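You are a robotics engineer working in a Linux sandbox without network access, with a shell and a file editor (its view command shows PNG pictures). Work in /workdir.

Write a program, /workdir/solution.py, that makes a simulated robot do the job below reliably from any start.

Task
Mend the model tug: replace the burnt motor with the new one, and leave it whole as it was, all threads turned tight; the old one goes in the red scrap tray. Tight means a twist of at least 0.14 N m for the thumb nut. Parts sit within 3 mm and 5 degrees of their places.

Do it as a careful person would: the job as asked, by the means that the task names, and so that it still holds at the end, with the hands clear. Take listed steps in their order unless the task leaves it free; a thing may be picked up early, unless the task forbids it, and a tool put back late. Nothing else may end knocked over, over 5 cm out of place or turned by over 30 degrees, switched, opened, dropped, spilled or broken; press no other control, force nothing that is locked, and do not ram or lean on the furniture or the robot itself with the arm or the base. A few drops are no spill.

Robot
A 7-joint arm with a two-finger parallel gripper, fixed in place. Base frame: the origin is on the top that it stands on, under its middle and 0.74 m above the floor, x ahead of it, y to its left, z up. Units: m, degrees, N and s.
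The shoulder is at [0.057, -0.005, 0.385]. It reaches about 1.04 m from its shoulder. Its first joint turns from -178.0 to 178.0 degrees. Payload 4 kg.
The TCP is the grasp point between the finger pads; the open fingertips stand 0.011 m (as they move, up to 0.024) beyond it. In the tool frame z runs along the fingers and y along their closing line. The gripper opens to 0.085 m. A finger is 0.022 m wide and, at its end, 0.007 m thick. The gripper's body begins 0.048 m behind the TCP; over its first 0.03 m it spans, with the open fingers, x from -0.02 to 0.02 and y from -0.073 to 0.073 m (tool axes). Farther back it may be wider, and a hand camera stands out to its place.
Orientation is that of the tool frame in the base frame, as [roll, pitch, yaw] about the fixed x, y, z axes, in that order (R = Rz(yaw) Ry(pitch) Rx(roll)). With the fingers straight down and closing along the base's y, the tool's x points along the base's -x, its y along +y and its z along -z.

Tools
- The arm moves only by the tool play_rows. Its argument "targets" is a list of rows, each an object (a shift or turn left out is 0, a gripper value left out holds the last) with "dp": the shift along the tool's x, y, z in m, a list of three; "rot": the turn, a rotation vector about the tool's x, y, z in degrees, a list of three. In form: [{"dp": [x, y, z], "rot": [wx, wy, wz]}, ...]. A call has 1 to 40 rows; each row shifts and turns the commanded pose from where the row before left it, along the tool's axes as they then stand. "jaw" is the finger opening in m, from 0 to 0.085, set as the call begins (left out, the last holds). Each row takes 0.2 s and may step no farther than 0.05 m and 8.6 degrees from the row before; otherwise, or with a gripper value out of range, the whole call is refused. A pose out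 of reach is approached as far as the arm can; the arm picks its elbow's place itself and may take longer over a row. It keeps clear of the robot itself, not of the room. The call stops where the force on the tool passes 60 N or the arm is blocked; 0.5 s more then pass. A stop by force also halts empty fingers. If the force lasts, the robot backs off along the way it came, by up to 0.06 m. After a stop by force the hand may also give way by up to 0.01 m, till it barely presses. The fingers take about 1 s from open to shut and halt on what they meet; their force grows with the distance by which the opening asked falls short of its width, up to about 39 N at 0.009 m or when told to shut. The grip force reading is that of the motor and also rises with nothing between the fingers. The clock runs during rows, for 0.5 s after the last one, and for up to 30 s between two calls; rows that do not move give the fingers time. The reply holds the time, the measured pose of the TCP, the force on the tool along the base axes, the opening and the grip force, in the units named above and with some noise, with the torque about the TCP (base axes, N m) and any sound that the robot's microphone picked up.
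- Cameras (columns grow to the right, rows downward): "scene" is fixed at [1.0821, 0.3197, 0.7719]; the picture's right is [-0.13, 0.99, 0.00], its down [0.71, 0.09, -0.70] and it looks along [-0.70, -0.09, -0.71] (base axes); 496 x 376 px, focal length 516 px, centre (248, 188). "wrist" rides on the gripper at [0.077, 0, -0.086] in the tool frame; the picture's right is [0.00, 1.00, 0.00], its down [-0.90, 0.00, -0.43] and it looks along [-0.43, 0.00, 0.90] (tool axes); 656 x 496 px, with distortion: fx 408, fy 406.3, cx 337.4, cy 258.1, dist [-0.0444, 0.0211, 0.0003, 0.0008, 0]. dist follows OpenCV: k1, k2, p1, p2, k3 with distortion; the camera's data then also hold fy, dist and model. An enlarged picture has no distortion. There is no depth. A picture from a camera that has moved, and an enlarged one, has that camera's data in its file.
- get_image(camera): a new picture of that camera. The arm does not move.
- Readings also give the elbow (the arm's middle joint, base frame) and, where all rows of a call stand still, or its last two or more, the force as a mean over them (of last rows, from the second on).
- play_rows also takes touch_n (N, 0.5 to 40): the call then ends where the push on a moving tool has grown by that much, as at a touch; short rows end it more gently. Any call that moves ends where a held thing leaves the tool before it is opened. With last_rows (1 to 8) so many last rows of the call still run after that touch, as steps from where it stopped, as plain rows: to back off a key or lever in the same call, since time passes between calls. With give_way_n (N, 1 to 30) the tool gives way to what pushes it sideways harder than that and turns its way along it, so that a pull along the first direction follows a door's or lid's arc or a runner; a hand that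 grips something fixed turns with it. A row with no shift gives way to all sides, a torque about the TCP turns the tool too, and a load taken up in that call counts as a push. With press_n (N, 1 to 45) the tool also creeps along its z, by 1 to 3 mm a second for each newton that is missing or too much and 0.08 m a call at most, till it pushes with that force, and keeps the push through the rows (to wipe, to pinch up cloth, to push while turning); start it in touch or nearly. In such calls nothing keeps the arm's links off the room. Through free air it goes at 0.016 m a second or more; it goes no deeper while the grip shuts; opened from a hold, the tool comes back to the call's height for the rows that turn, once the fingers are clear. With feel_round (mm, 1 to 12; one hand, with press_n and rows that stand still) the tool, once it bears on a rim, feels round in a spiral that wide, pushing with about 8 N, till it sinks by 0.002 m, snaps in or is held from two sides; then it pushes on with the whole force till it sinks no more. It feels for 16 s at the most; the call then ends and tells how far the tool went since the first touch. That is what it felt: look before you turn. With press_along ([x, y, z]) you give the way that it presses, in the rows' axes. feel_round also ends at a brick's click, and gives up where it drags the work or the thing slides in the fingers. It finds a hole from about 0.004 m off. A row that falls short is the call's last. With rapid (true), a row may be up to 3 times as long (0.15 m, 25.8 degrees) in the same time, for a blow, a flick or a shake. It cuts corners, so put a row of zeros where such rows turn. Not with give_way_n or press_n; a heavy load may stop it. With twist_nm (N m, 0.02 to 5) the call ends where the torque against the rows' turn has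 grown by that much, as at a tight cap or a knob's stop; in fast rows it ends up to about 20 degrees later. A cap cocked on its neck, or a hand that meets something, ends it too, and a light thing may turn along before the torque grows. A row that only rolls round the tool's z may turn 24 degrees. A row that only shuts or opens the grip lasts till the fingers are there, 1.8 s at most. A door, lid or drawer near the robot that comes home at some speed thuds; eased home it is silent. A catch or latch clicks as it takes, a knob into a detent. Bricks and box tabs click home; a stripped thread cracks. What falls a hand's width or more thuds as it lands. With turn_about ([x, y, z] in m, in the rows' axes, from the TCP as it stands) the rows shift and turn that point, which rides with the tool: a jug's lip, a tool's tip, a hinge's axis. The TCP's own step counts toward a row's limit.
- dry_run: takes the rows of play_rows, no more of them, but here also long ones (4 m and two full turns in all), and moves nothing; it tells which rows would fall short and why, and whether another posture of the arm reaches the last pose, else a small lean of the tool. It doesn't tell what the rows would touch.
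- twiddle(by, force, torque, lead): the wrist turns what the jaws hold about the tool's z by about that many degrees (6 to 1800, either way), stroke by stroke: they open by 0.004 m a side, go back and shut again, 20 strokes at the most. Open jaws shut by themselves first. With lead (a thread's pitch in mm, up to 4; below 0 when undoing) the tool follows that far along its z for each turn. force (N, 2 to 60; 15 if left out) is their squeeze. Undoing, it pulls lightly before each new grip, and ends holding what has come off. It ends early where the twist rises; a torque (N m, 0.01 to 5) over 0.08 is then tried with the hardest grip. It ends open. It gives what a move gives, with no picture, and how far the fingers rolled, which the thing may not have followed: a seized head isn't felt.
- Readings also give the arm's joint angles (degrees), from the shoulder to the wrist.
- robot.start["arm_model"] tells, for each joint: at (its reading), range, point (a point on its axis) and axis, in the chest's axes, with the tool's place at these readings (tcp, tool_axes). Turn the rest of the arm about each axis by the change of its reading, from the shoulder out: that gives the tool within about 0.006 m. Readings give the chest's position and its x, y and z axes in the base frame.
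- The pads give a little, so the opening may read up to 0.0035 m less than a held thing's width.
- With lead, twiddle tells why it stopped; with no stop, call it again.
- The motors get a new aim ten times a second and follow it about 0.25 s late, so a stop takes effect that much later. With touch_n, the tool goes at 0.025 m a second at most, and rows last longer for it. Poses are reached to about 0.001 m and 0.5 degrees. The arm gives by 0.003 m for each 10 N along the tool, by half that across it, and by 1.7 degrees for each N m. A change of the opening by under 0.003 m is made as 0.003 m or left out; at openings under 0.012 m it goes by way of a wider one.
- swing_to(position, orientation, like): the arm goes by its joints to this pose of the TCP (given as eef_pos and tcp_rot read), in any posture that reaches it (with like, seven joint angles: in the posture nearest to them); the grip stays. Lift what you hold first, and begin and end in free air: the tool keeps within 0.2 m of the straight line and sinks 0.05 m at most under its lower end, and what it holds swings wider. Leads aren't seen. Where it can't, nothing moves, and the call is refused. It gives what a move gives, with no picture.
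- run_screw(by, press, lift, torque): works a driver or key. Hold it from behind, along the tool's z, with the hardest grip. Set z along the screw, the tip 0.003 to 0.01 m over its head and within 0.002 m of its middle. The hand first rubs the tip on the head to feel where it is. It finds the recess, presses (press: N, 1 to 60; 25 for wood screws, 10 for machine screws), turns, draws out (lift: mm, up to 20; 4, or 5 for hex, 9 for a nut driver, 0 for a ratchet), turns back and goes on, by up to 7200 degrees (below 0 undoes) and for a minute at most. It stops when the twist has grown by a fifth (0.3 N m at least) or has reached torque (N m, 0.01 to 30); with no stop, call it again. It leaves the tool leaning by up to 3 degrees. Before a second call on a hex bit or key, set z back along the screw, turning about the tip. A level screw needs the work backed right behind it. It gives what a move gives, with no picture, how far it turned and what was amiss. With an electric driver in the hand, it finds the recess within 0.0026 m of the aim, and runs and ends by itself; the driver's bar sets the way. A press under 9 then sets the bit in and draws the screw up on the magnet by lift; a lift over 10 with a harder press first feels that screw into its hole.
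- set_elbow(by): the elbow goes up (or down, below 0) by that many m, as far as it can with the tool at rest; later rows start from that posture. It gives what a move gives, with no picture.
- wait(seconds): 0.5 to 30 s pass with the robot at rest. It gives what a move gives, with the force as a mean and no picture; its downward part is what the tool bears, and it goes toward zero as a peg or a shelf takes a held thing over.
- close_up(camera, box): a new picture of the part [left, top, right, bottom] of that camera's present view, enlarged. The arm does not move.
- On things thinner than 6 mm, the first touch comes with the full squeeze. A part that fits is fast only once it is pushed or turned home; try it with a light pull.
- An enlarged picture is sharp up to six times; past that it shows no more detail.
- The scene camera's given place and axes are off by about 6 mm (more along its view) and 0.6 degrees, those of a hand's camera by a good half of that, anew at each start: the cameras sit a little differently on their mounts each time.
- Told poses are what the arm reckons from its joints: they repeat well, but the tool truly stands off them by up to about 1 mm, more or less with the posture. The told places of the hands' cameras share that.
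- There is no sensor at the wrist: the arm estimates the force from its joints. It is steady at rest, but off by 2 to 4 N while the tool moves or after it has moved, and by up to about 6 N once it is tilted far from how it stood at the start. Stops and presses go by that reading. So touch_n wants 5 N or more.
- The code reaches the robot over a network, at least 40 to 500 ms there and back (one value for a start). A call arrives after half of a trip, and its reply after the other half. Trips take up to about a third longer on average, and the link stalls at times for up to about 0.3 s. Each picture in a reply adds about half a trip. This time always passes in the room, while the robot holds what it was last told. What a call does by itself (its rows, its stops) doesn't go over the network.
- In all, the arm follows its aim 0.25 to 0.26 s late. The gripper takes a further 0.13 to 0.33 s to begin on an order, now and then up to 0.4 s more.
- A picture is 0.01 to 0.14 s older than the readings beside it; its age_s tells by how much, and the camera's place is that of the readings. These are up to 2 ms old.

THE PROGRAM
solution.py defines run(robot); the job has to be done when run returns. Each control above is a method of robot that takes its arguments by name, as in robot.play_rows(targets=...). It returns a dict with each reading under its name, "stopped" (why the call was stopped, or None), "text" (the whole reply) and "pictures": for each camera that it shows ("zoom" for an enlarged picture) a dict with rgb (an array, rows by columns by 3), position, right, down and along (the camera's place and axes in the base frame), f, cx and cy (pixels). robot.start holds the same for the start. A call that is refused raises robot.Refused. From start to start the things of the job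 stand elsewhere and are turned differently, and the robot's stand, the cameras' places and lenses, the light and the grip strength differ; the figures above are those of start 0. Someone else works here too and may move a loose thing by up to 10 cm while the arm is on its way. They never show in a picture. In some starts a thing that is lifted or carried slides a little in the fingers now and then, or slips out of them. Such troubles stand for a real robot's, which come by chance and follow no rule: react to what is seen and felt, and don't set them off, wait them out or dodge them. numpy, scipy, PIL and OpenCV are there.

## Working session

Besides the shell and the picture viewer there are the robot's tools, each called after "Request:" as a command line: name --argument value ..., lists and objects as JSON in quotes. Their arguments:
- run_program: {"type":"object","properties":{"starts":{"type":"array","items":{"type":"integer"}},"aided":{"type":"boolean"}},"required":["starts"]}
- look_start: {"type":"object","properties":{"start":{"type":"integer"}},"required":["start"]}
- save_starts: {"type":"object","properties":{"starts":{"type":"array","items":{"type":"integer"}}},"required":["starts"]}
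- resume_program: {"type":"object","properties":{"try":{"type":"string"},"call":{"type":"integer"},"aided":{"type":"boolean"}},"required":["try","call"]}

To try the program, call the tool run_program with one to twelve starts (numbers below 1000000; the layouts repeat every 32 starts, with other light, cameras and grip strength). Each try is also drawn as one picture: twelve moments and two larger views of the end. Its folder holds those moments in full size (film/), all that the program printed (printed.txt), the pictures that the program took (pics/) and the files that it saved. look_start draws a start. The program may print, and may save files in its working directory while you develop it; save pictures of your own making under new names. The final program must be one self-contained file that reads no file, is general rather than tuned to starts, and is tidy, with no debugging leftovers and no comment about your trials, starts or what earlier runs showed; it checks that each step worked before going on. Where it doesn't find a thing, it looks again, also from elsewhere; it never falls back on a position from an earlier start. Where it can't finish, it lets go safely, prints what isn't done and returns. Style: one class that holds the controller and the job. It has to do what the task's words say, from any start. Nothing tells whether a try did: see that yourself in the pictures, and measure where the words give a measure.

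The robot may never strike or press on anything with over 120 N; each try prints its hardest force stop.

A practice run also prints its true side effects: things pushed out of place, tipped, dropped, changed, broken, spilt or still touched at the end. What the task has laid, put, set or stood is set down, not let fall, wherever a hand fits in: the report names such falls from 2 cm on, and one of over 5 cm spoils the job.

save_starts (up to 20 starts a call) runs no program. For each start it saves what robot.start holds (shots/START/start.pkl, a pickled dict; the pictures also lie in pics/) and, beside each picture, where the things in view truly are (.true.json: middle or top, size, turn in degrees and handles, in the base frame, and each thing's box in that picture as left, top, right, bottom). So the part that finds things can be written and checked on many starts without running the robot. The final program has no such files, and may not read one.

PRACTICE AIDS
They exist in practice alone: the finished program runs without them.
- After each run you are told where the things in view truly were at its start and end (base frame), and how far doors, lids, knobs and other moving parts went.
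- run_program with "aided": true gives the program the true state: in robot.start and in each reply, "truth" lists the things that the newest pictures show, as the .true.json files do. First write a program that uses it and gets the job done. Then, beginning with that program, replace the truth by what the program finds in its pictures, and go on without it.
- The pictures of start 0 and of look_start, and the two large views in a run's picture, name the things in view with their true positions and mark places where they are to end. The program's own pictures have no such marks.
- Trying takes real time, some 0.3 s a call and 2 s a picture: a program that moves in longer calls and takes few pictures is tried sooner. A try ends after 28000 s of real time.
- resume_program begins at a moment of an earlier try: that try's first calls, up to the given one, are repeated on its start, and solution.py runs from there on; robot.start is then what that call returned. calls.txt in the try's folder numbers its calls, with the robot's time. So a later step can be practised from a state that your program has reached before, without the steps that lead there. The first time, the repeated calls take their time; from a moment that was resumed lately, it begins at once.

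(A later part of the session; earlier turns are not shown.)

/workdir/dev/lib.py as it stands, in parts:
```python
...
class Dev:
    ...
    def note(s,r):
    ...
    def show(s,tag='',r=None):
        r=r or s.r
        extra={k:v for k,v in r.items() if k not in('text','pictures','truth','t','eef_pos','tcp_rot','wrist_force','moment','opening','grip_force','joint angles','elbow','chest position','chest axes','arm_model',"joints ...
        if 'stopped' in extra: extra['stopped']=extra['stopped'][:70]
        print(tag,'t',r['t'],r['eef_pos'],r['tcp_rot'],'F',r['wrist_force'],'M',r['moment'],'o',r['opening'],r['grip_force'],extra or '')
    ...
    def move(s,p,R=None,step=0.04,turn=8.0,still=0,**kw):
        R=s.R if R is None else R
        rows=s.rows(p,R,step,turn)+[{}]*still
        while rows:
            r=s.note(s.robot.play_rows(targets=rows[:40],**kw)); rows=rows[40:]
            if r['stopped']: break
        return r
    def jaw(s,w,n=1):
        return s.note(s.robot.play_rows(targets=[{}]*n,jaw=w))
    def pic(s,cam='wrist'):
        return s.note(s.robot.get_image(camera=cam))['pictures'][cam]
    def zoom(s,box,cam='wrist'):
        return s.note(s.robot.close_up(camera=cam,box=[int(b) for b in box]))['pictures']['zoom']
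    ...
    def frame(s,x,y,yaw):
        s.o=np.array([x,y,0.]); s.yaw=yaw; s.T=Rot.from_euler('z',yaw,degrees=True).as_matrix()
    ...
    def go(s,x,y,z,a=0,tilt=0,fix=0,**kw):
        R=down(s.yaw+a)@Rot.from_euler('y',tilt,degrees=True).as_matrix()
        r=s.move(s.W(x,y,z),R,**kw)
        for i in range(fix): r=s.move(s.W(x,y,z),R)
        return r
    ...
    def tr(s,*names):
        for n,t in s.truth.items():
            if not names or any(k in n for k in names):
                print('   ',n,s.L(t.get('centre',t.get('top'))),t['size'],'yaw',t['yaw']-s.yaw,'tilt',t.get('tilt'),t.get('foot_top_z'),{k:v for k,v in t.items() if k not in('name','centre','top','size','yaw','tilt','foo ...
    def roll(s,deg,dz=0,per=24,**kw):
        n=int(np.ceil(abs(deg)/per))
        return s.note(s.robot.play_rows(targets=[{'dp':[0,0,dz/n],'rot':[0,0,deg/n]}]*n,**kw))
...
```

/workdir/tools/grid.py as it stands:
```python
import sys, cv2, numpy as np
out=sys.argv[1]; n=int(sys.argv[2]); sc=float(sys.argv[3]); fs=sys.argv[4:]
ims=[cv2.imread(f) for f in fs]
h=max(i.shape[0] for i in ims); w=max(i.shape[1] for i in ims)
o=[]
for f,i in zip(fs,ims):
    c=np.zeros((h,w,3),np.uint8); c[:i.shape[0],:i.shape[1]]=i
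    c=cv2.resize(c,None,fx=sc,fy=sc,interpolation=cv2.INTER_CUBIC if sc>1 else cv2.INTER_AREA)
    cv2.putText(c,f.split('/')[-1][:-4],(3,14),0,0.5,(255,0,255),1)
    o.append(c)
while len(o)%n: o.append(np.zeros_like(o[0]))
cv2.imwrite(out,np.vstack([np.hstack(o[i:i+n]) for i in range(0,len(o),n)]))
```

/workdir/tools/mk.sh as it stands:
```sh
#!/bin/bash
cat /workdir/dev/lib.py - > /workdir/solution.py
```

View /workdir/view/a.png

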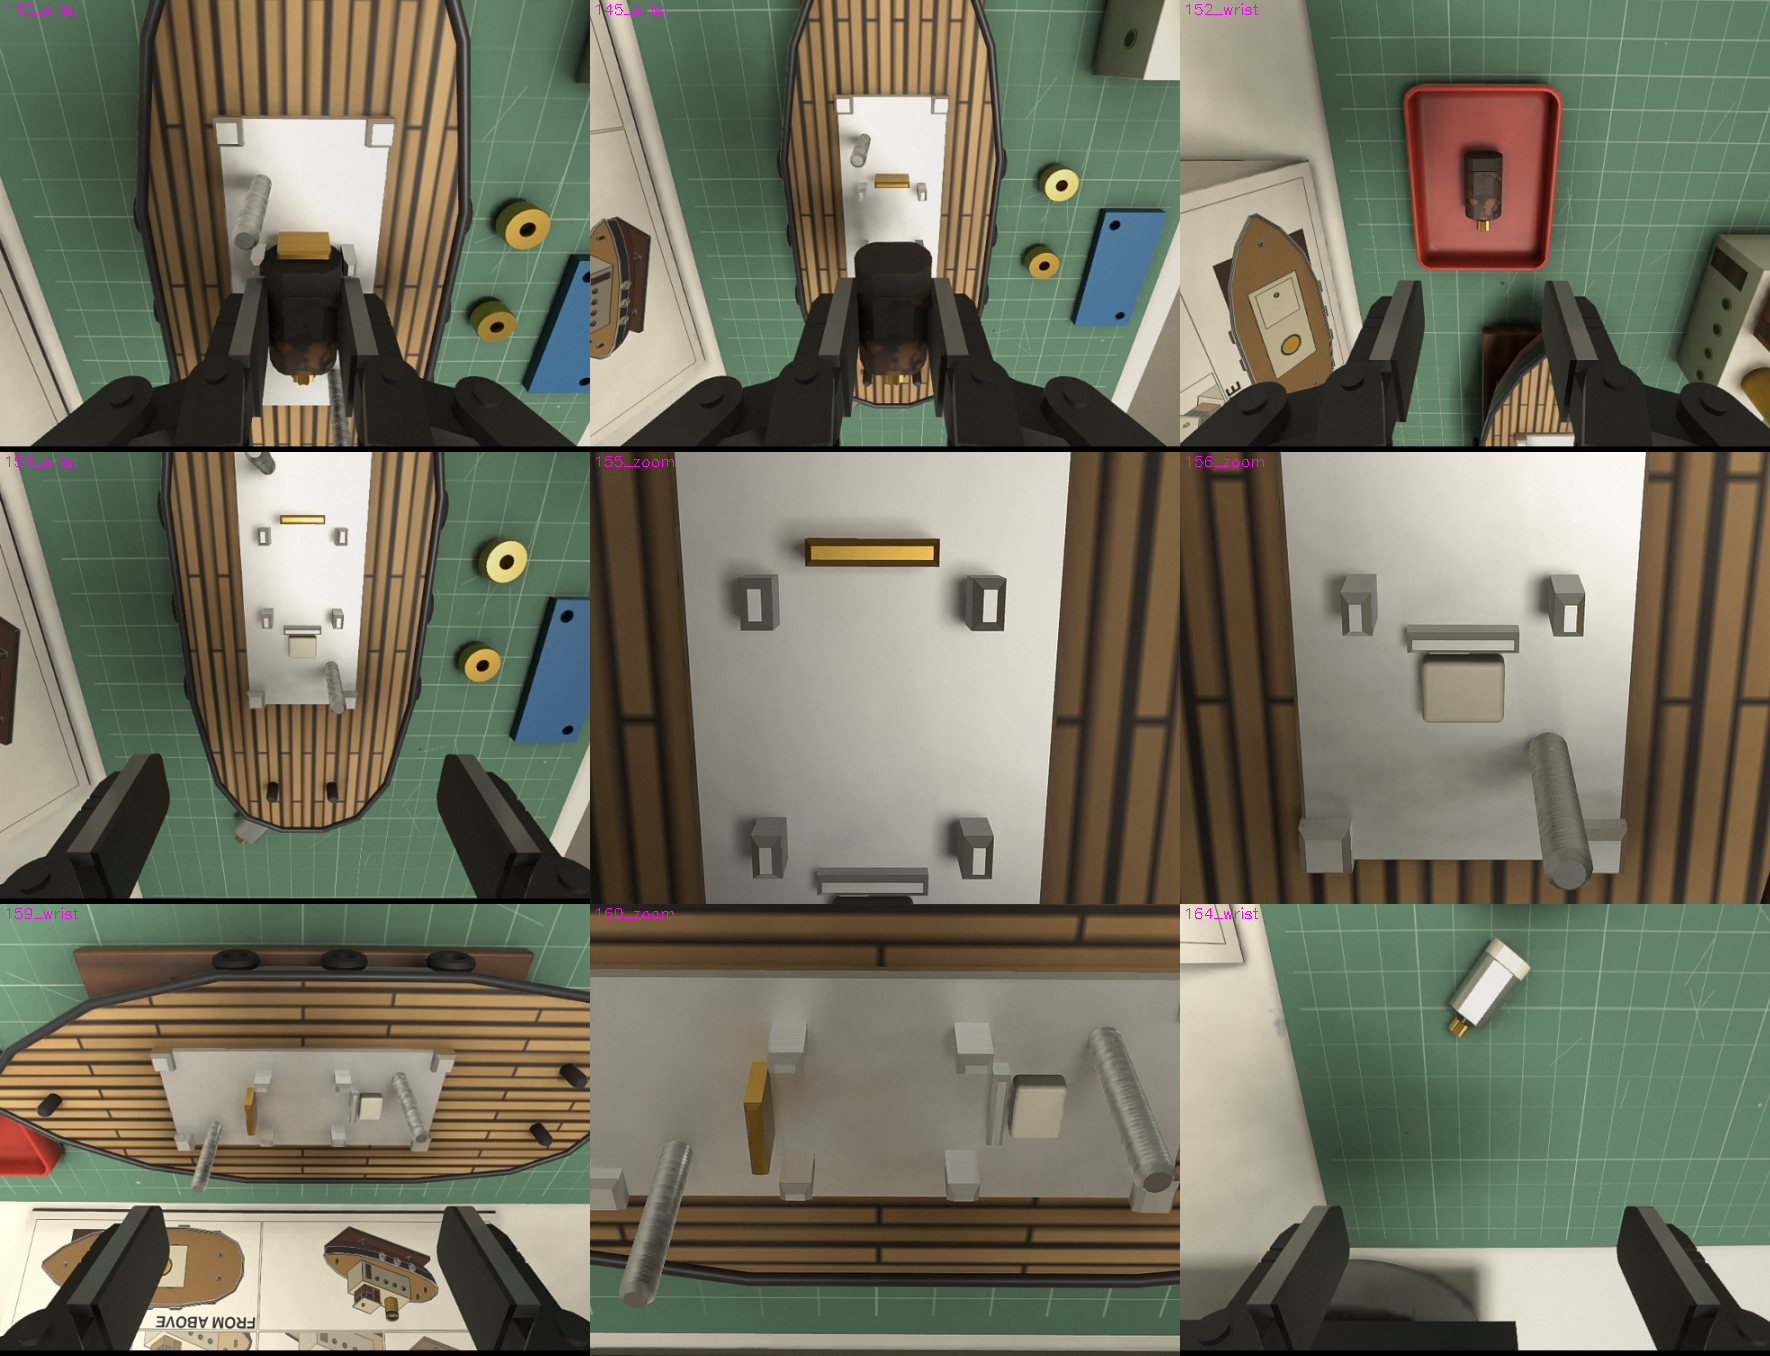

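```bash
cd /workdir; tools/mk.sh <<'E'
def run(robot):
    d=Dev(robot); d.frame(0.51,-0.143,0)
    a=-37; x=-0.191+0.006*np.cos(np.radians(a)); y=0.034+0.006*np.sin(np.radians(a))
    d.go(x,y,0.15,a=a,jaw=0.04); d.go(x,y,0.039,a=a,fix=1,step=0.025); d.pic(); d.jaw(0.0); d.show('grip')
    d.go(x,y,0.16,a=a); d.go(0,0,0.16); d.pic(); d.zoom([230,240,450,440]); d.tr('new')
    d.go(0,0,0.125,fix=1); d.go(0,0,0.098,touch_n=6,step=0.003); d.show('touch'); d.pic(); d.tr('new')
    d.jaw(0.04); d.go(0,0,0.16); d.go(-0.03,0,0.16); d.pic(); d.tr('new')
    # clamp
    d.go(-0.071,-0.17,0.16,jaw=0.06); d.go(-0.071,-0.17,0.0335,fix=1,step=0.025); d.jaw(0.0); d.show('grip')
    d.go(-0.071,-0.17,0.17); d.go(0,0,0.17); d.go(0,0,0.143,fix=1); d.pic(); d.tr('clamp')
    d.go(0,0,0.11,touch_n=6,step=0.003); d.show('touch'); d.pic(); d.tr('clamp')
    d.jaw(0.06); d.go(0,0,0.16); d.pic(); d.tr('clamp')
    # nut
    d.go(0.001,-0.11,0.16,jaw=0.036); d.go(0.001,-0.11,0.036,fix=1,step=0.025); d.jaw(0.0); d.show('grip')
    d.go(0.001,-0.11,0.17); d.go(0.04,0.013,0.17); d.go(0.04,0.013,0.145,fix=1); d.pic(); d.zoom([270,290,400,420]); d.tr('nut')
    d.go(0.04,0.013,0.128,touch_n=5,step=0.002); d.show('touch'); d.pic(); d.zoom([270,290,400,420]); d.tr('nut')
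E
```

```text
(no output)
```

Request:
resume_program --try "runs/012_start1" --call 138 --aided true

```text
start 1: the program ran to its end; ended at 470 s after 44 calls; force stops 0; side effects: tug nut1 is still touched; picture: runs/013_start1/film.png
truly, at the start (base frame, m): new motor middle [0.319, -0.109, 0.02], turned -37.0 degrees; tug deckhouse middle [0.51, -0.143, 0.102], turned 0.0 degrees; tug wheelhouse middle [0.544, -0.143, 0.143], turned 0.0 degrees; yellow funnel middle [0.48, -0.143, 0.143], turned 0.0 degrees; tug tray top [0.745, -0.093, 0.014], turned 0.0 degrees; leaflet middle [0.545, 0.121, 0.133], turned 0.0 degrees
truly, at the end (base frame, m): blue motor clamp middle [0.511, -0.143, 0.099], turned 0.0 degrees; tug deckhouse middle [0.64, -0.293, 0.04], turned 0.0 degrees; tug wheelhouse middle [0.674, -0.294, 0.081], turned 0.0 degrees; yellow funnel middle [0.61, -0.293, 0.081], turned 0.0 degrees; thumb nut middle [0.45, -0.253, 0.017], turned -67.0 degrees; thumb nut middle [0.55, -0.13, 0.116], turned -22.0 degrees; burnt motor middle [0.739, -0.094, 0.024], turned 0.0 degrees; tug tray top [0.745, -0.093, 0.014], turned 0.0 degrees; tug hull middle [0.51, -0.143, 0.062], turned 0.0 degrees; tug repair board middle [0.51, -0.173, 0.005], turned 0.0 degrees; red scrap tray middle [0.745, -0.093, 0.021], turned 0.0 degrees; leaflet middle [0.545, 0.121, 0.133], turned 0.0 degrees
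grip t 426.4 [0.3237, -0.1129, 0.0396] [-179.8, 0.4, -37.0] F [0.2, -1.0, 1.4] M [0.11, -0.08, -0.05] o 0.024 41.8 {'mean force': [0.19, -0.87, 1.26]}
    new motor [-0.006 -0.001  0.14 ] [0.051, 0.024, 0.02] yaw 0.0 tilt 1 [0.129, 0.15] 
touch t 433.8 [0.5102, -0.1431, 0.1046] [180.0, 0.1, -0.2] F [0.7, 0.2, 1.9] M [0.0, -0.1, 0.28] o 0.024 41.6 {'stopped': 'stopped in row 10: the force on the tool changed by as much as was ask'}
    new motor [-0.006  0.     0.085] [0.051, 0.024, 0.02] yaw 0.0 tilt 0 [0.075, 0.095] 
    new motor [-0.006 -0.001  0.085] [0.051, 0.024, 0.02] yaw 0.0 tilt 0 [0.075, 0.095] 
grip t 444.5 [0.4385, -0.3128, 0.0335] [179.9, 0.0, -0.2] F [-0.9, -1.7, 2.0] M [0.28, -0.22, 0.06] o 0.044 41.2 {'mean force': [-0.74, -1.7, 1.95]}
    blue motor clamp [0.    0.    0.124] [0.1, 0.044, 0.008] yaw 0.0 tilt 0 [0.12, 0.128] 
touch t 454.1 [0.5097, -0.1432, 0.1184] [179.9, 0.1, 0.3] F [-1.2, -1.0, 1.8] M [0.28, -0.27, 0.1] o 0.044 41.3 {'stopped': 'stopped in row 11: the force on the tool changed by as much as was ask'}
    blue motor clamp [0.001 0.    0.099] [0.1, 0.044, 0.008] yaw 0.0 tilt 0 [0.095, 0.103] 
    blue motor clamp [0.001 0.    0.099] [0.1, 0.044, 0.008] yaw 0.0 tilt 0 [0.095, 0.103] 
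grip t 461.6 [0.5112, -0.2532, 0.0357] [-179.9, -0.3, -0.2] F [0.1, -0.3, 1.8] M [0.22, -0.15, -0.02] o 0.0205 41.5 {'mean force': [0.24, -0.46, 1.92]}
    thumb nut [-0.06  -0.11   0.017] [0.022, 0.022, 0.014] yaw -67.0 tilt 0 [0.01, 0.024] 
    thumb nut' [0.04  0.012 0.127] [0.022, 0.022, 0.014] yaw -22.0 tilt 0 [0.12, 0.134] 
touch t 469.5 [0.5507, -0.1298, 0.1345] [-179.8, 0.3, 0.3] F [0.1, -0.2, 1.5] M [0.06, -0.14, 0.13] o 0.0205 42.0 {'stopped': 'stopped in row 7: the force on the tool changed by as much as was aske'}
    thumb nut [-0.06  -0.11   0.017] [0.022, 0.022, 0.014] yaw -67.0 tilt 0 [0.01, 0.024] 
    thumb nut' [0.04  0.013 0.116] [0.022, 0.022, 0.014] yaw -22.0 tilt 0 [0.109, 0.123]
```

```bash
cd /workdir; tail -n 45 runs/013_start1/calls.txt | cut -d' ' -f1,4 | tr '\n' ';'; ls runs/013_start1/pics/*.png | tr '\n' ' ';  python3 tools/grid.py view/a.png 4 0.7 $(ls runs/013_start1/pics/*.png | tail -n 12)
```

```text
138 play_rows;139 play_rows;140 play_rows;141 play_rows;142 get_image;143 play_rows;144 play_rows;145 play_rows;146 get_image;147 close_up;148 play_rows;149 play_rows;150 play_rows;151 get_image;152 play_rows;153 play_rows;154 play_rows;155 get_image;156 play_rows;157 play_rows;158 play_rows;159 play_rows;160 play_rows;161 play_rows;162 play_rows;163 play_rows;164 get_image;165 play_rows;166 get_image;167 play_rows;168 play_rows;169 get_image;170 play_rows;171 play_rows;172 play_rows;173 play_rows;174 play_rows;175 play_rows;176 play_rows;177 play_rows;178 get_image;179 close_up;180 play_rows;181 get_image;182 close_up;runs/013_start1/pics/169_wrist.png runs/013_start1/pics/173_wrist.png runs/013_start1/pics/174_zoom.png runs/013_start1/pics/179_wrist.png runs/013_start1/pics/183_wrist.png runs/013_start1/pics/192_wrist.png runs/013_start1/pics/194_wrist.png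 runs/013_start1/pics/197_wrist.png runs/013_start1/pics/207_wrist.png runs/013_start1/pics/208_zoom.png runs/013_start1/pics/210_wrist.png runs/013_start1/pics/211_zoom.png 
```

View /workdir/view/a.png

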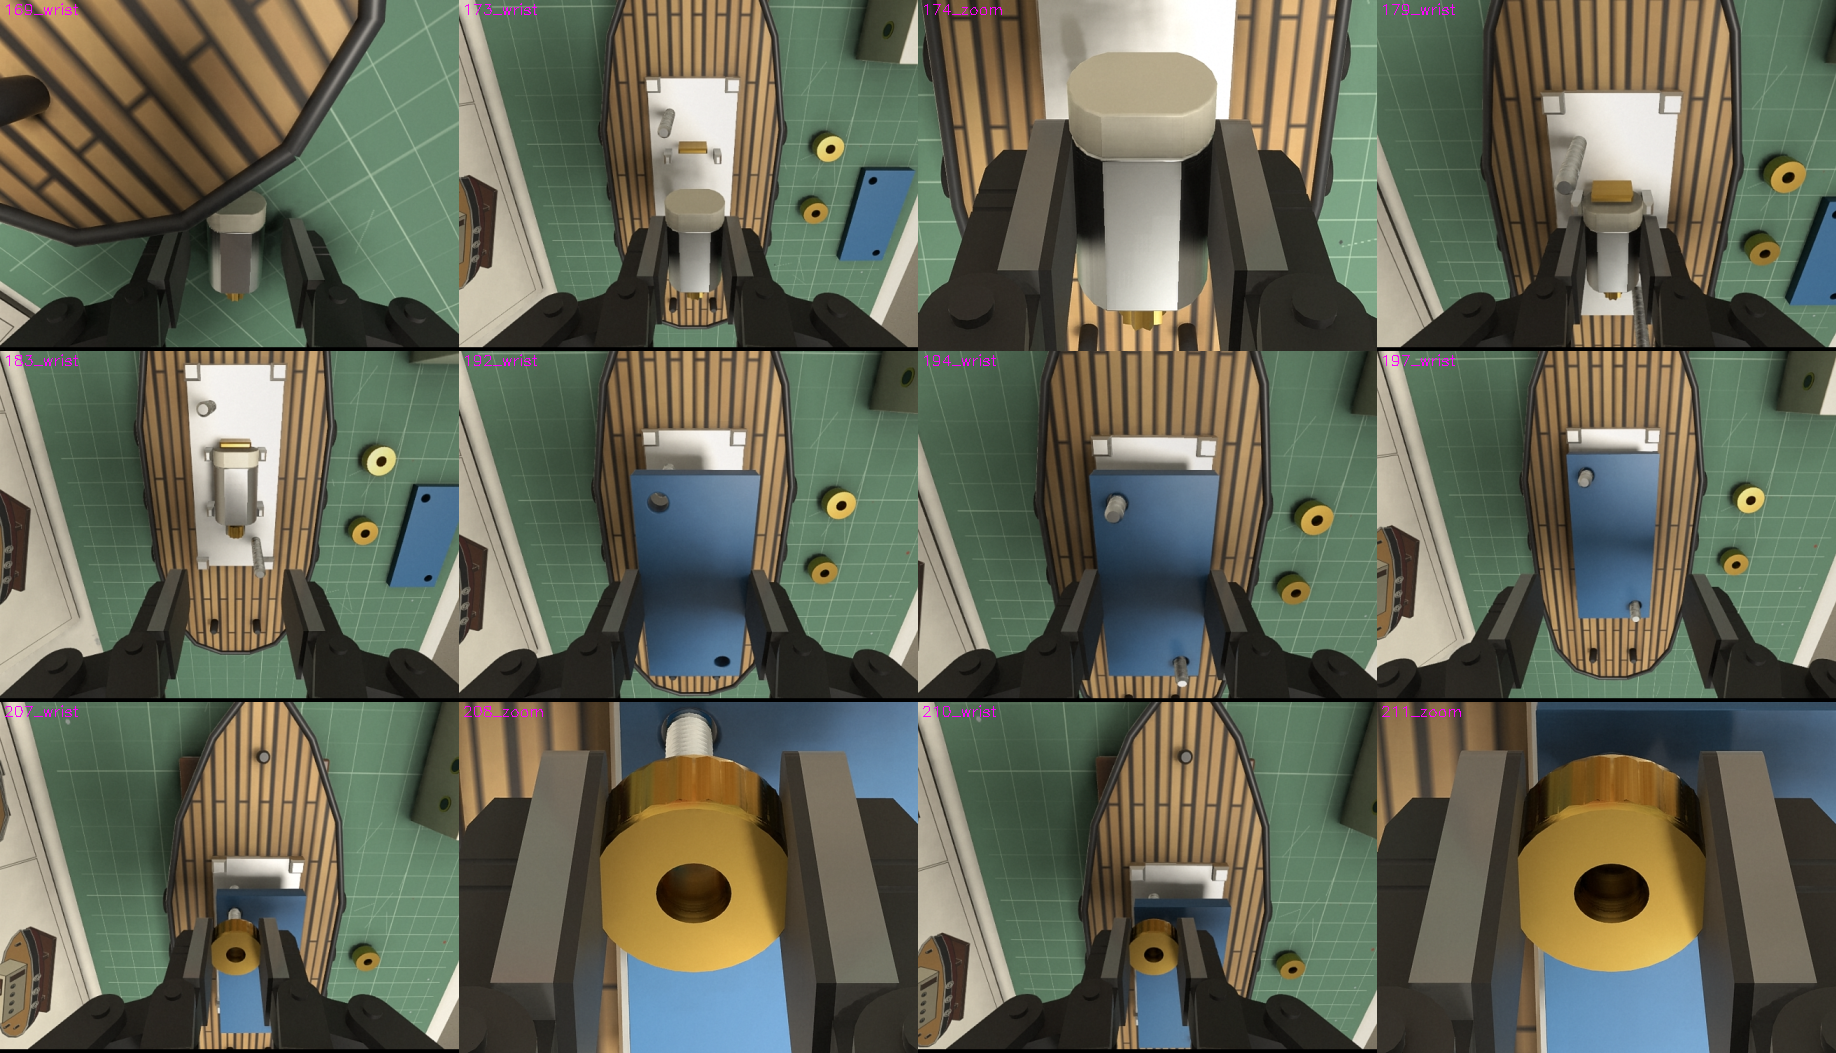

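```bash
cd /workdir; tools/mk.sh <<'E'
def run(robot):
    d=Dev(robot); d.frame(0.51,-0.143,0)
    print(d.r['joint angles'])
    d.roll(150,dz=0.001); d.show('first'); d.pic(); d.tr('nut')
    for i in range(7):
        d.jaw(0.031); d.roll(-320); d.jaw(0.0)
        r=d.roll(320,dz=0.32/360,twist_nm=0.1); d.show('on'); 
        d.pic(); d.tr("nut'")
        if r['stopped']: print(r['stopped']); break
    d.jaw(0.031); d.roll(-160)
    r=d.note(robot.twiddle(by=360,force=30,torque=0.2,lead=1)); d.show('tw'); print(r['stopped']); d.pic(); d.tr('nut','clamp')
E
```

```text
(no output)
```

Request:
resume_program --try "runs/013_start1" --call 180 --aided true

```text
start 1: the program ran to its end; ended at 522 s after 16 calls; force stops 0; side effects: none; picture: runs/014_start1/film.png
truly, at the start (base frame, m): new motor middle [0.319, -0.109, 0.02], turned -37.0 degrees; tug deckhouse middle [0.51, -0.143, 0.102], turned 0.0 degrees; tug wheelhouse middle [0.544, -0.143, 0.143], turned 0.0 degrees; yellow funnel middle [0.48, -0.143, 0.143], turned 0.0 degrees; tug tray top [0.745, -0.093, 0.014], turned 0.0 degrees; leaflet middle [0.545, 0.121, 0.133], turned 0.0 degrees
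truly, at the end (base frame, m): blue motor clamp middle [0.511, -0.143, 0.099], turned 0.0 degrees; tug deckhouse middle [0.64, -0.293, 0.04], turned 0.0 degrees; tug wheelhouse middle [0.674, -0.294, 0.081], turned 0.0 degrees; yellow funnel middle [0.61, -0.293, 0.081], turned 0.0 degrees; thumb nut middle [0.45, -0.253, 0.017], turned -67.0 degrees; thumb nut middle [0.55, -0.13, 0.114], turned -166.0 degrees; burnt motor middle [0.739, -0.094, 0.024], turned 0.0 degrees; tug tray top [0.745, -0.093, 0.014], turned 0.0 degrees; tug hull middle [0.51, -0.143, 0.062], turned 0.0 degrees; tug repair board middle [0.51, -0.173, 0.005], turned 0.0 degrees; red scrap tray middle [0.745, -0.093, 0.021], turned 0.0 degrees; leaflet middle [0.545, 0.121, 0.133], turned 0.0 degrees
[-24.1, 46.9, -14.8, 92.4, 15.7, 43.1, 2.4]
first t 472.0 [0.549, -0.1306, 0.1341] [179.9, 0.2, -150.3] F [-3.0, -3.3, 2.9] M [0.2, -0.1, 0.17] o 0.0205 41.4 
    thumb nut [-0.06  -0.11   0.017] [0.022, 0.022, 0.014] yaw -67.0 tilt 0 [0.01, 0.024] 
    thumb nut' [0.04  0.013 0.116] [0.022, 0.022, 0.014] yaw -173.0 tilt 0 [0.108, 0.123] 
on t 485.2 [0.5503, -0.1297, 0.1323] [-180.0, 0.2, -150.0] F [-0.3, -1.4, 1.6] M [0.08, 0.21, 0.18] o 0.0205 42.1 
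    thumb nut' [0.04  0.013 0.115] [0.022, 0.022, 0.014] yaw -128.0 tilt 0 [0.108, 0.122] 
on t 494.1 [0.5501, -0.1301, 0.1321] [179.7, -0.1, 139.9] F [0.1, -0.6, 1.1] M [-0.01, -0.05, 0.08] o 0.0205 41.9 {'stopped': 'stopped in row 2: the torque grew by the amount asked; the commanded p'}
    thumb nut' [0.04  0.013 0.115] [0.022, 0.022, 0.014] yaw -153.0 tilt 0 [0.108, 0.122] 
stopped in row 2: the torque grew by the amount asked; the commanded pose is now the measured one
tw t 521.9 [0.5503, -0.1294, 0.1311] [-179.9, -0.2, 35.9] F [0.0, -1.4, 1.1] M [0.23, -0.02, 0.11] o 0.032 0.0 {'mean force': [-0.12, -1.56, 1.05], 'fingers rolled': 360.0, 'strokes': 3}
None
    blue motor clamp [0.001 0.    0.099] [0.1, 0.044, 0.008] yaw 0.0 tilt 0 [0.095, 0.103] 
    thumb nut [-0.06  -0.11   0.017] [0.022, 0.022, 0.014] yaw -67.0 tilt 0 [0.01, 0.024] 
    thumb nut' [0.04  0.013 0.114] [0.022, 0.022, 0.014] yaw -166.0 tilt 0 [0.107, 0.121]
```

```bash
cd /workdir; tools/mk.sh <<'E'
def run(robot):
    d=Dev(robot); d.frame(0.51,-0.143,0)
    print(d.r['joint angles'])
    d.roll(d.a()-170)
    for i in range(3):
        if i: d.jaw(0.031); d.roll(-320)
        d.jaw(0.0)
        r=d.roll(320,dz=0.32/360,twist_nm=0.3); d.show('on'); 
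        d.pic(); d.tr("nut'")
        if r['stopped']: print(r['stopped']); break
    d.jaw(0.031); d.roll(-160)
    r=d.note(robot.twiddle(by=1080,force=30,torque=0.2,lead=1)); d.show('tw'); print(r['stopped']); d.pic(); d.tr('nut','clamp')
    print(d.r['joint angles'])
    d.jaw(0.0); d.note(robot.wait(seconds=1)); d.show('grip')
    for i in range(16):
        d.note(robot.play_rows(targets=[{'rot':[0,0,2 if i<8 else 6]},{},{}])); d.show('roll')
    d.pic(); d.tr('nut','clamp')
E
```

```text
(no output)
```

Request:
resume_program --try "runs/014_start1" --call 195 --aided true

```text
start 1: the program ran to its end; ended at 648 s after 37 calls; force stops 0; side effects: tug nut1 is still touched; picture: runs/015_start1/film.png
truly, at the start (base frame, m): new motor middle [0.319, -0.109, 0.02], turned -37.0 degrees; tug deckhouse middle [0.51, -0.143, 0.102], turned 0.0 degrees; tug wheelhouse middle [0.544, -0.143, 0.143], turned 0.0 degrees; yellow funnel middle [0.48, -0.143, 0.143], turned 0.0 degrees; tug tray top [0.745, -0.093, 0.014], turned 0.0 degrees; leaflet middle [0.545, 0.121, 0.133], turned 0.0 degrees
truly, at the end (base frame, m): new motor middle [0.504, -0.143, 0.085], turned 0.0 degrees; blue motor clamp middle [0.51, -0.142, 0.102], turned 0.0 degrees; tug deckhouse middle [0.64, -0.293, 0.04], turned 0.0 degrees; tug wheelhouse middle [0.674, -0.294, 0.081], turned 0.0 degrees; yellow funnel middle [0.61, -0.293, 0.081], turned 0.0 degrees; thumb nut middle [0.45, -0.253, 0.017], turned -67.0 degrees; thumb nut middle [0.55, -0.13, 0.108], turned 65.0 degrees; burnt motor middle [0.739, -0.094, 0.024], turned 0.0 degrees; tug tray top [0.745, -0.093, 0.014], turned 0.0 degrees; tug hull middle [0.51, -0.143, 0.062],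 turned 0.0 degrees; tug repair board middle [0.51, -0.173, 0.005], turned 0.0 degrees; red scrap tray middle [0.745, -0.093, 0.021], turned 0.0 degrees; leaflet middle [0.545, 0.121, 0.133], turned 0.0 degrees
.9] M [0.03, -0.09, -0.1] o 0.022 42.3 {'mean force': [-1.16, -0.7, 2.55]}
roll t 639.2 [0.5503, -0.1302, 0.1263] [-179.9, -0.2, 125.8] F [-0.5, -0.9, 2.7] M [0.26, -0.09, -0.14] o 0.022 41.6 {'mean force': [-0.58, -0.97, 2.56]}
roll t 640.4 [0.5503, -0.1303, 0.1263] [-179.9, -0.2, 123.8] F [-0.5, -0.8, 2.8] M [0.16, -0.01, -0.1] o 0.022 41.7 {'mean force': [-0.26, -1.08, 2.57]}
roll t 641.6 [0.5503, -0.1303, 0.1262] [-179.9, -0.4, 117.6] F [-1.2, -2.4, 2.5] M [0.19, 0.1, -0.06] o 0.022 42.2 {'mean force': [0.43, -1.79, 2.77]}
roll t 643.0 [0.5502, -0.1301, 0.1261] [-180.0, -0.2, 114.2] F [-1.3, -0.1, 1.8] M [0.26, -0.09, -0.07] o 0.022 41.5 {'mean force': [-1.35, -0.08, 2.04]}
roll t 643.8 [0.5502, -0.1301, 0.1261] [-180.0, -0.1, 114.2] F [-1.0, 0.1, 1.7] M [0.23, -0.1, -0.05] o 0.022 42.1 {'out of reach, approached as far as the arm can': 'row 1 (row 1: joint 7 at its end (1 is at the shoulder); short by 0.0 m and 6.0 degrees)'}
roll t 644.5 [0.5502, -0.13, 0.1261] [-180.0, -0.1, 114.2] F [-0.9, 0.4, 1.8] M [0.22, -0.13, -0.06] o 0.022 42.4 {'out of reach, approached as far as the arm can': 'row 1 (row 1: joint 7 at its end (1 is at the shoulder); short by 0.0 m and 6.0 degrees)'}
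roll t 645.3 [0.5502, -0.13, 0.1261] [-180.0, -0.1, 114.2] F [-0.9, 0.5, 1.9] M [0.2, -0.13, -0.05] o 0.022 42.3 {'out of reach, approached as far as the arm can': 'row 1 (row 1: joint 7 at its end (1 is at the shoulder); short by 0.0 m and 6.0 degrees)'}
roll t 646.1 [0.5502, -0.13, 0.1261] [-180.0, -0.1, 114.2] F [-0.8, 0.4, 1.7] M [0.22, -0.13, -0.06] o 0.022 41.5 {'out of reach, approached as far as the arm can': 'row 1 (row 1: joint 7 at its end (1 is at the shoulder); short by 0.0 m and 6.0 degrees)'}
roll t 646.8 [0.5502, -0.13, 0.1261] [-180.0, -0.1, 114.2] F [-0.7, 0.3, 1.7] M [0.24, -0.11, -0.06] o 0.022 41.6 {'out of reach, approached as far as the arm can': 'row 1 (row 1: joint 7 at its end (1 is at the shoulder); short by 0.0 m and 6.0 degrees)'}
roll t 647.6 [0.5502, -0.13, 0.1261] [-180.0, -0.1, 114.2] F [-0.6, 0.5, 1.7] M [0.2, -0.11, -0.06] o 0.022 41.7 {'out of reach, approached as far as the arm can': 'row 1 (row 1: joint 7 at its end (1 is at the shoulder); short by 0.0 m and 6.0 degrees)'}
    blue motor clamp [0.    0.001 0.102] [0.1, 0.044, 0.008] yaw 0.0 tilt 7 [0.091, 0.112] 
    thumb nut [-0.06  -0.11   0.017] [0.022, 0.022, 0.014] yaw -67.0 tilt 0 [0.01, 0.024] 
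    thumb nut' [0.04  0.013 0.108] [0.022, 0.022, 0.014] yaw 65.0 tilt 0 [0.101, 0.115]
```

```bash
cd /workdir; head -12 runs/015_start1/printed.txt
```

```text
[-30.2, 49.0, -25.1, 92.7, 26.8, 44.3, 29.1]
on t 531.2 [0.5506, -0.1296, 0.13] [179.8, 0.4, -150.5] F [-2.7, -1.9, 0.6] M [0.35, -0.04, 0.09] o 0.0205 41.7 
    thumb nut' [0.04  0.013 0.113] [0.022, 0.022, 0.014] yaw -128.0 tilt 0 [0.106, 0.12] 
on t 544.0 [0.5505, -0.1296, 0.1285] [179.8, 0.7, -150.4] F [-2.1, -1.5, 1.6] M [0.33, -0.34, 0.02] o 0.02 41.7 
    thumb nut' [0.04  0.013 0.112] [0.022, 0.022, 0.014] yaw -83.0 tilt 0 [0.105, 0.119] 
on t 556.6 [0.5502, -0.1299, 0.1275] [179.8, 0.6, -150.5] F [-2.8, -1.1, 3.9] M [0.27, -0.26, 0.04] o 0.02 41.7 
    thumb nut' [0.04  0.013 0.111] [0.022, 0.022, 0.014] yaw -38.0 tilt 0 [0.104, 0.118] 
tw t 628.0 [0.5506, -0.1299, 0.1261] [-179.9, -0.3, 139.7] F [-0.3, -0.7, 3.1] M [0.15, 0.0, -0.15] o 0.0325 0.0 {'mean force': [0.19, -0.43, 1.87], 'fingers rolled': 950.0, 'strokes': 6}
None
    blue motor clamp [0.    0.    0.101] [0.1, 0.044, 0.008] yaw 0.0 tilt 7 [0.091, 0.112] 
    thumb nut [-0.06  -0.11   0.017] [0.022, 0.022, 0.014] yaw -67.0 tilt 0 [0.01, 0.024] 
    thumb nut' [0.04  0.013 0.108] [0.022, 0.022, 0.014] yaw 91.0 tilt 0 [0.101, 0.115] 
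```

```bash
cd /workdir; grep -n twiddle runs/015_start1/calls.txt
tools/mk.sh <<'E'
def run(robot):
    d=Dev(robot); d.frame(0.51,-0.143,0)
    d.move(d.p+[0,0,0.03]); d.go(0.04,0.013,0.16)
    d.go(-0.06,-0.11,0.16,jaw=0.036); d.go(-0.06,-0.11,0.036,fix=1,step=0.025); d.jaw(0.0); d.show('grip')
    d.go(-0.06,-0.11,0.17); d.go(-0.04,-0.013,0.17); d.go(-0.04,-0.013,0.145,fix=1)
    d.go(-0.04,-0.013,0.128,touch_n=5,step=0.002); d.show('touch')
    d.roll(150,dz=0.0005)
    for i in range(6):
        d.jaw(0.031); d.roll(-320); d.jaw(0.0)
        r=d.roll(320,dz=0.32/360*0.6,twist_nm=0.3); d.show('on'); 
    d.pic(); d.tr("nut",'clamp')
    d.jaw(0.031); d.roll(-160)
    d.go(-0.04,-0.013,0.129,a=d.a(),fix=1)
    d.pic()
    r=d.note(robot.twiddle(by=720,force=30,torque=0.2,lead=1)); print(r['text']); d.pic(); d.tr('nut','clamp')
E
```

```text
35:35 105.4 s twiddle
37:37 175.2 s twiddle
39:39 244.8 s twiddle
40:40 264.3 s twiddle
195:195 521.9 s twiddle
212:212 628.0 s twiddle
```

Request:
resume_program --try "runs/015_start1" --call 211 --aided true

```text
start 1: the program ran to its end; ended at 695 s after 44 calls; force stops 0; side effects: none; picture: runs/016_start1/film.png
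truly, at the start (base frame, m): new motor middle [0.319, -0.109, 0.02], turned -37.0 degrees; tug deckhouse middle [0.51, -0.143, 0.102], turned 0.0 degrees; tug wheelhouse middle [0.544, -0.143, 0.143], turned 0.0 degrees; yellow funnel middle [0.48, -0.143, 0.143], turned 0.0 degrees; tug tray top [0.745, -0.093, 0.014], turned 0.0 degrees; leaflet middle [0.545, 0.121, 0.133], turned 0.0 degrees
truly, at the end (base frame, m): blue motor clamp middle [0.51, -0.144, 0.099], turned 0.0 degrees; tug deckhouse middle [0.64, -0.293, 0.04], turned 0.0 degrees; tug wheelhouse middle [0.674, -0.294, 0.081], turned 0.0 degrees; yellow funnel middle [0.61, -0.293, 0.081], turned 0.0 degrees; thumb nut middle [0.47, -0.156, 0.11], turned -162.0 degrees; thumb nut middle [0.55, -0.13, 0.111], turned -36.0 degrees; burnt motor middle [0.739, -0.094, 0.024], turned 0.0 degrees; tug tray top [0.745, -0.093, 0.014], turned 0.0 degrees; tug hull middle [0.51, -0.143, 0.062], turned 0.0 degrees; tug repair board middle [0.51, -0.173, 0.005], turned 0.0 degrees; leaflet middle [0.545, 0.121, 0.133], turned 0.0 degrees; red scrap tray middle [0.745, -0.093, 0.021], turned 0.0 degrees
grip t 569.7 [0.449, -0.2536, 0.0367] [-179.9, 0.0, -0.2] F [-0.6, -0.6, 1.1] M [0.04, -0.16, 0.14] o 0.0205 42.0 {'mean force': [-0.34, -0.57, 1.05]}
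touch t 577.2 [0.4693, -0.1559, 0.1355] [-180.0, 0.1, 0.3] F [-0.9, -1.1, 1.3] M [0.34, -0.34, -0.03] o 0.0205 41.5 {'stopped': 'stopped in row 7: the force on the tool changed by as much as was aske'}
on t 591.8 [0.4702, -0.156, 0.1337] [-179.9, 0.4, -149.8] F [0.4, 0.1, 2.3] M [0.22, -0.4, -0.01] o 0.0205 41.6 
on t 605.3 [0.4695, -0.1561, 0.1334] [-179.9, 0.3, -149.7] F [0.5, -2.1, 1.7] M [0.27, -0.28, 0.21] o 0.0205 41.2 
on t 619.0 [0.4696, -0.1559, 0.1335] [-179.9, 0.3, -149.8] F [2.5, -0.2, -2.1] M [0.23, 0.04, 0.0] o 0.0205 41.8 
on t 630.0 [0.4696, -0.156, 0.1343] [179.6, 0.0, 50.6] F [-0.4, -1.5, 1.8] M [0.35, -0.11, -0.06] o 0.0205 42.0 {'stopped': 'stopped in row 6: the torque grew by the amount asked; the commanded p'}
on t 642.8 [0.4698, -0.1561, 0.133] [-179.8, -0.3, -99.2] F [1.7, -0.7, -1.2] M [0.28, -0.1, -0.05] o 0.0205 41.8 
on t 656.6 [0.4693, -0.1565, 0.1331] [-179.5, -0.2, -99.8] F [2.4, -2.7, 1.6] M [0.24, -0.1, 0.09] o 0.0205 42.5 
    blue motor clamp [ 0.    -0.001  0.099] [0.1, 0.044, 0.008] yaw 0.0 tilt 0 [0.095, 0.103] 
    thumb nut [-0.04  -0.013  0.111] [0.022, 0.022, 0.014] yaw -122.0 tilt 0 [0.104, 0.118] 
    thumb nut' [0.04  0.013 0.111] [0.022, 0.022, 0.014] yaw -38.0 tilt 0 [0.104, 0.118] 
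t: 694.6
eef_pos: [0.4699, -0.156, 0.1285]
tcp_rot: [179.8, 0.2, -96.7]
wrist_force: [-0.1, -0.5, 1.6]
mean force: [0.09, -0.49, 1.64]
moment: [0.21, -0.07, -0.1]
opening: 0.0335
grip_force: 0.0
joint angles: [-5.5, 41.9, 23.2, 108.2, -27.1, 35.6, -50.8]
elbow: [0.341, -0.0331, 0.696]
chest position: [0.0001, 0.0001, 0.385]
chest axes: [[1.0, 0.0, 0.0], [0.0, 1.0, 0.0], [0.0, 0.0, 1.0]]
fingers rolled: 381.0
strokes: 4
stopped: the twist at the wrist rose to the torque asked for
    blue motor clamp [ 0.    -0.001  0.099] [0.1, 0.044, 0.008] yaw 0.0 tilt 1 [0.094, 0.104] 
    thumb nut [-0.04  -0.013  0.11 ] [0.022, 0.022, 0.014] yaw -162.0 tilt 0 [0.103, 0.117] 
    thumb nut' [0.04  0.013 0.111] [0.022, 0.022, 0.014] yaw -36.0 tilt 0 [0.104, 0.118]
```

```bash
cd /workdir; tail -3 runs/016_start1/calls.txt; tools/mk.sh <<'E'
def run(robot):
    d=Dev(robot); d.frame(0.51,-0.143,0)
    d.jaw(0.0); d.note(robot.wait(seconds=1)); d.show('grip')
    def yaw():
        d.pic(); return [(t['yaw'],t['centre'][2],t['tilt']) for n,t in d.truth.items() if 'nut' in n or 'clamp' in n]
    for i,s in enumerate([1]*6+[2]*6+[4]*6+[10]*6+[-1]*3):
        r=d.note(robot.play_rows(targets=[{'rot':[0,0,s]},{},{}]))
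        print(s,r['tcp_rot'][2],r['moment'][2],r['opening'],yaw() if i%2 else '',[k for k in r if k not in d.robot.start and k!='truth'], r.get('sound'))
    print(r['text'])
E
```

```text
253 662.2 s get_image
254 694.6 s twiddle
255 694.6 s get_image
```

Request:
resume_program --try "runs/016_start1" --call 254 --aided true

```text
start 1: the program ran to its end; ended at 730 s after 42 calls; force stops 0; side effects: tug nut0 is still touched; picture: runs/017_start1/film.png
truly, at the start (base frame, m): new motor middle [0.319, -0.109, 0.02], turned -37.0 degrees; tug deckhouse middle [0.51, -0.143, 0.102], turned 0.0 degrees; tug wheelhouse middle [0.544, -0.143, 0.143], turned 0.0 degrees; yellow funnel middle [0.48, -0.143, 0.143], turned 0.0 degrees; tug tray top [0.745, -0.093, 0.014], turned 0.0 degrees; leaflet middle [0.545, 0.121, 0.133], turned 0.0 degrees
truly, at the end (base frame, m): blue motor clamp middle [0.51, -0.144, 0.099], turned 0.0 degrees; tug deckhouse middle [0.64, -0.293, 0.04], turned 0.0 degrees; tug wheelhouse middle [0.674, -0.294, 0.081], turned 0.0 degrees; yellow funnel middle [0.61, -0.293, 0.081], turned 0.0 degrees; thumb nut middle [0.47, -0.156, 0.11], turned 166.0 degrees; burnt motor middle [0.739, -0.094, 0.024], turned 0.0 degrees; tug tray top [0.745, -0.093, 0.014], turned 0.0 degrees; tug hull middle [0.51, -0.143, 0.062], turned 0.0 degrees; tug repair board middle [0.51, -0.173, 0.005], turned 0.0 degrees; leaflet middle [0.545, 0.121, 0.133], turned 0.0 degrees; red scrap tray middle [0.745, -0.093, 0.021], turned 0.0 degrees
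"joints allow a turn about the tool's z of"] None
2 -106.4 0.38 0.0205 [(0.0, 0.099, 1), (-172.0, 0.11, 0), (-36.0, 0.111, 0)] ["joints allow a turn about the tool's z of"] None
2 -108.1 0.27 0.0205  ["joints allow a turn about the tool's z of"] None
2 -110.1 0.27 0.0205 [(0.0, 0.099, 1), (-175.0, 0.11, 0), (-36.0, 0.111, 0)] ["joints allow a turn about the tool's z of"] None
2 -112.4 0.21 0.0205  ["joints allow a turn about the tool's z of"] None
2 -114.1 0.25 0.0208 [(0.0, 0.099, 1), (-179.0, 0.11, 0), (-36.0, 0.111, 0)] ["joints allow a turn about the tool's z of"] None
4 -118.1 0.28 0.0208  ["joints allow a turn about the tool's z of"] None
4 -122.0 -0.01 0.0208 [(0.0, 0.099, 1), (175.0, 0.11, 0), (-36.0, 0.111, 0)] ["joints allow a turn about the tool's z of"] None
4 -126.1 0.07 0.0213  ["joints allow a turn about the tool's z of"] None
4 -130.0 0.36 0.0213 [(0.0, 0.099, 1), (171.0, 0.11, 0), (-36.0, 0.111, 0)] ["joints allow a turn about the tool's z of"] None
4 -134.3 0.17 0.0215  ["joints allow a turn about the tool's z of"] None
4 -138.1 0.31 0.0215 [(0.0, 0.099, 1), (169.0, 0.11, 0), (-36.0, 0.111, 0)] ["joints allow a turn about the tool's z of"] None
10 -148.2 0.22 0.022  ["joints allow a turn about the tool's z of"] None
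10 -158.4 -0.03 0.0215 [(0.0, 0.099, 1), (168.0, 0.11, 0), (-36.0, 0.111, 0)] ["joints allow a turn about the tool's z of"] None
10 -168.6 0.1 0.0205  ["joints allow a turn about the tool's z of"] None
10 -178.2 0.29 0.0213 [(0.0, 0.099, 1), (165.0, 0.11, 0), (-36.0, 0.111, 0)] ["joints allow a turn about the tool's z of"] None
10 171.8 0.33 0.0215  ["joints allow a turn about the tool's z of"] None
10 161.6 0.31 0.022 [(0.0, 0.099, 1), (164.0, 0.11, 0), (-36.0, 0.111, 0)] ["joints allow a turn about the tool's z of"] None
-1 162.0 0.13 0.022  ["joints allow a turn about the tool's z of"] None
-1 163.3 0.09 0.022 [(0.0, 0.099, 1), (166.0, 0.11, 0), (-36.0, 0.111, 0)] ["joints allow a turn about the tool's z of"] None
-1 164.2 0.14 0.022  ["joints allow a turn about the tool's z of"] None
t: 730.0
eef_pos: [0.4702, -0.1562, 0.129]
tcp_rot: [179.6, -0.1, 164.2]
wrist_force: [0.2, -1.7, 1.3]
mean force: [0.21, -1.64, 1.41]
moment: [0.26, 0.03, 0.14]
opening: 0.022
grip_force: 41.6
joint angles: [9.6, 48.9, 48.1, 108.8, -50.8, 46.9, -129.1]
elbow: [0.377, 0.0459, 0.6578]
joints allow a turn about the tool's z of: [60.0, -360.0]
chest position: [0.0001, 0.0001, 0.385]
chest axes: [[1.0, 0.0, 0.0], [0.0, 1.0, 0.0], [0.0, 0.0, 1.0]]
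```

```bash
cd /workdir; head -5 runs/017_start1/printed.txt
```

```text
grip t 697.5 [0.4698, -0.156, 0.1289] [179.8, 0.2, -96.6] F [-0.1, -0.4, 2.0] M [0.2, -0.05, -0.05] o 0.0205 41.7 {'mean force': [0.0, -0.55, 1.84]}
1 -97.4 -0.02 0.0205  ["joints allow a turn about the tool's z of"] None
1 -98.4 0.06 0.0205 [(0.0, 0.099, 1), (-164.0, 0.11, 0), (-36.0, 0.111, 0)] ["joints allow a turn about the tool's z of"] None
1 -99.4 0.09 0.0205  ["joints allow a turn about the tool's z of"] None
1 -100.4 0.12 0.0205 [(0.0, 0.099, 1), (-166.0, 0.11, 0), (-36.0, 0.111, 0)] ["joints allow a turn about the tool's z of"] None
```

```bash
cd /workdir; tail -2 runs/017_start1/calls.txt; tools/mk.sh <<'E'
def run(robot):
    d=Dev(robot); d.frame(0.51,-0.143,0)
    def yaw():
        d.pic(); return [(t['yaw'],t['centre'][2],t['tilt']) for n,t in d.truth.items() if 'nut' in n or 'clamp' in n]
    d.jaw(0.031); print(yaw())
    d.move(d.p+[0,0,0.03]); d.roll(-230)
    for x,y in ((0.04,0.013),(-0.04,-0.013),(0.04,0.013)):
        d.go(x,y,0.16,a=70); d.go(x,y,0.129,a=70,fix=1); 
        base=[d.note(robot.play_rows(targets=[{'rot':[0,0,8]}]))['moment'][2] for i in range(4)]
        d.jaw(0.0); print('nut',x,base,d.r['moment'][2],d.r['opening'],yaw())
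        for k in range(3):
            m=[]
            for i in range(6):
                r=d.note(robot.play_rows(targets=[{'rot':[0,0,6]}])); m.append((r['moment'][2],round(r['opening']*1000,1)))
                if 'sound' in r['text']: print(r['text'])
            print(m,yaw())
        d.jaw(0.031); print('open',yaw()); d.move(d.p+[0,0,0.03])
E
```

```text
295 728.8 s get_image
296 730.0 s play_rows
```

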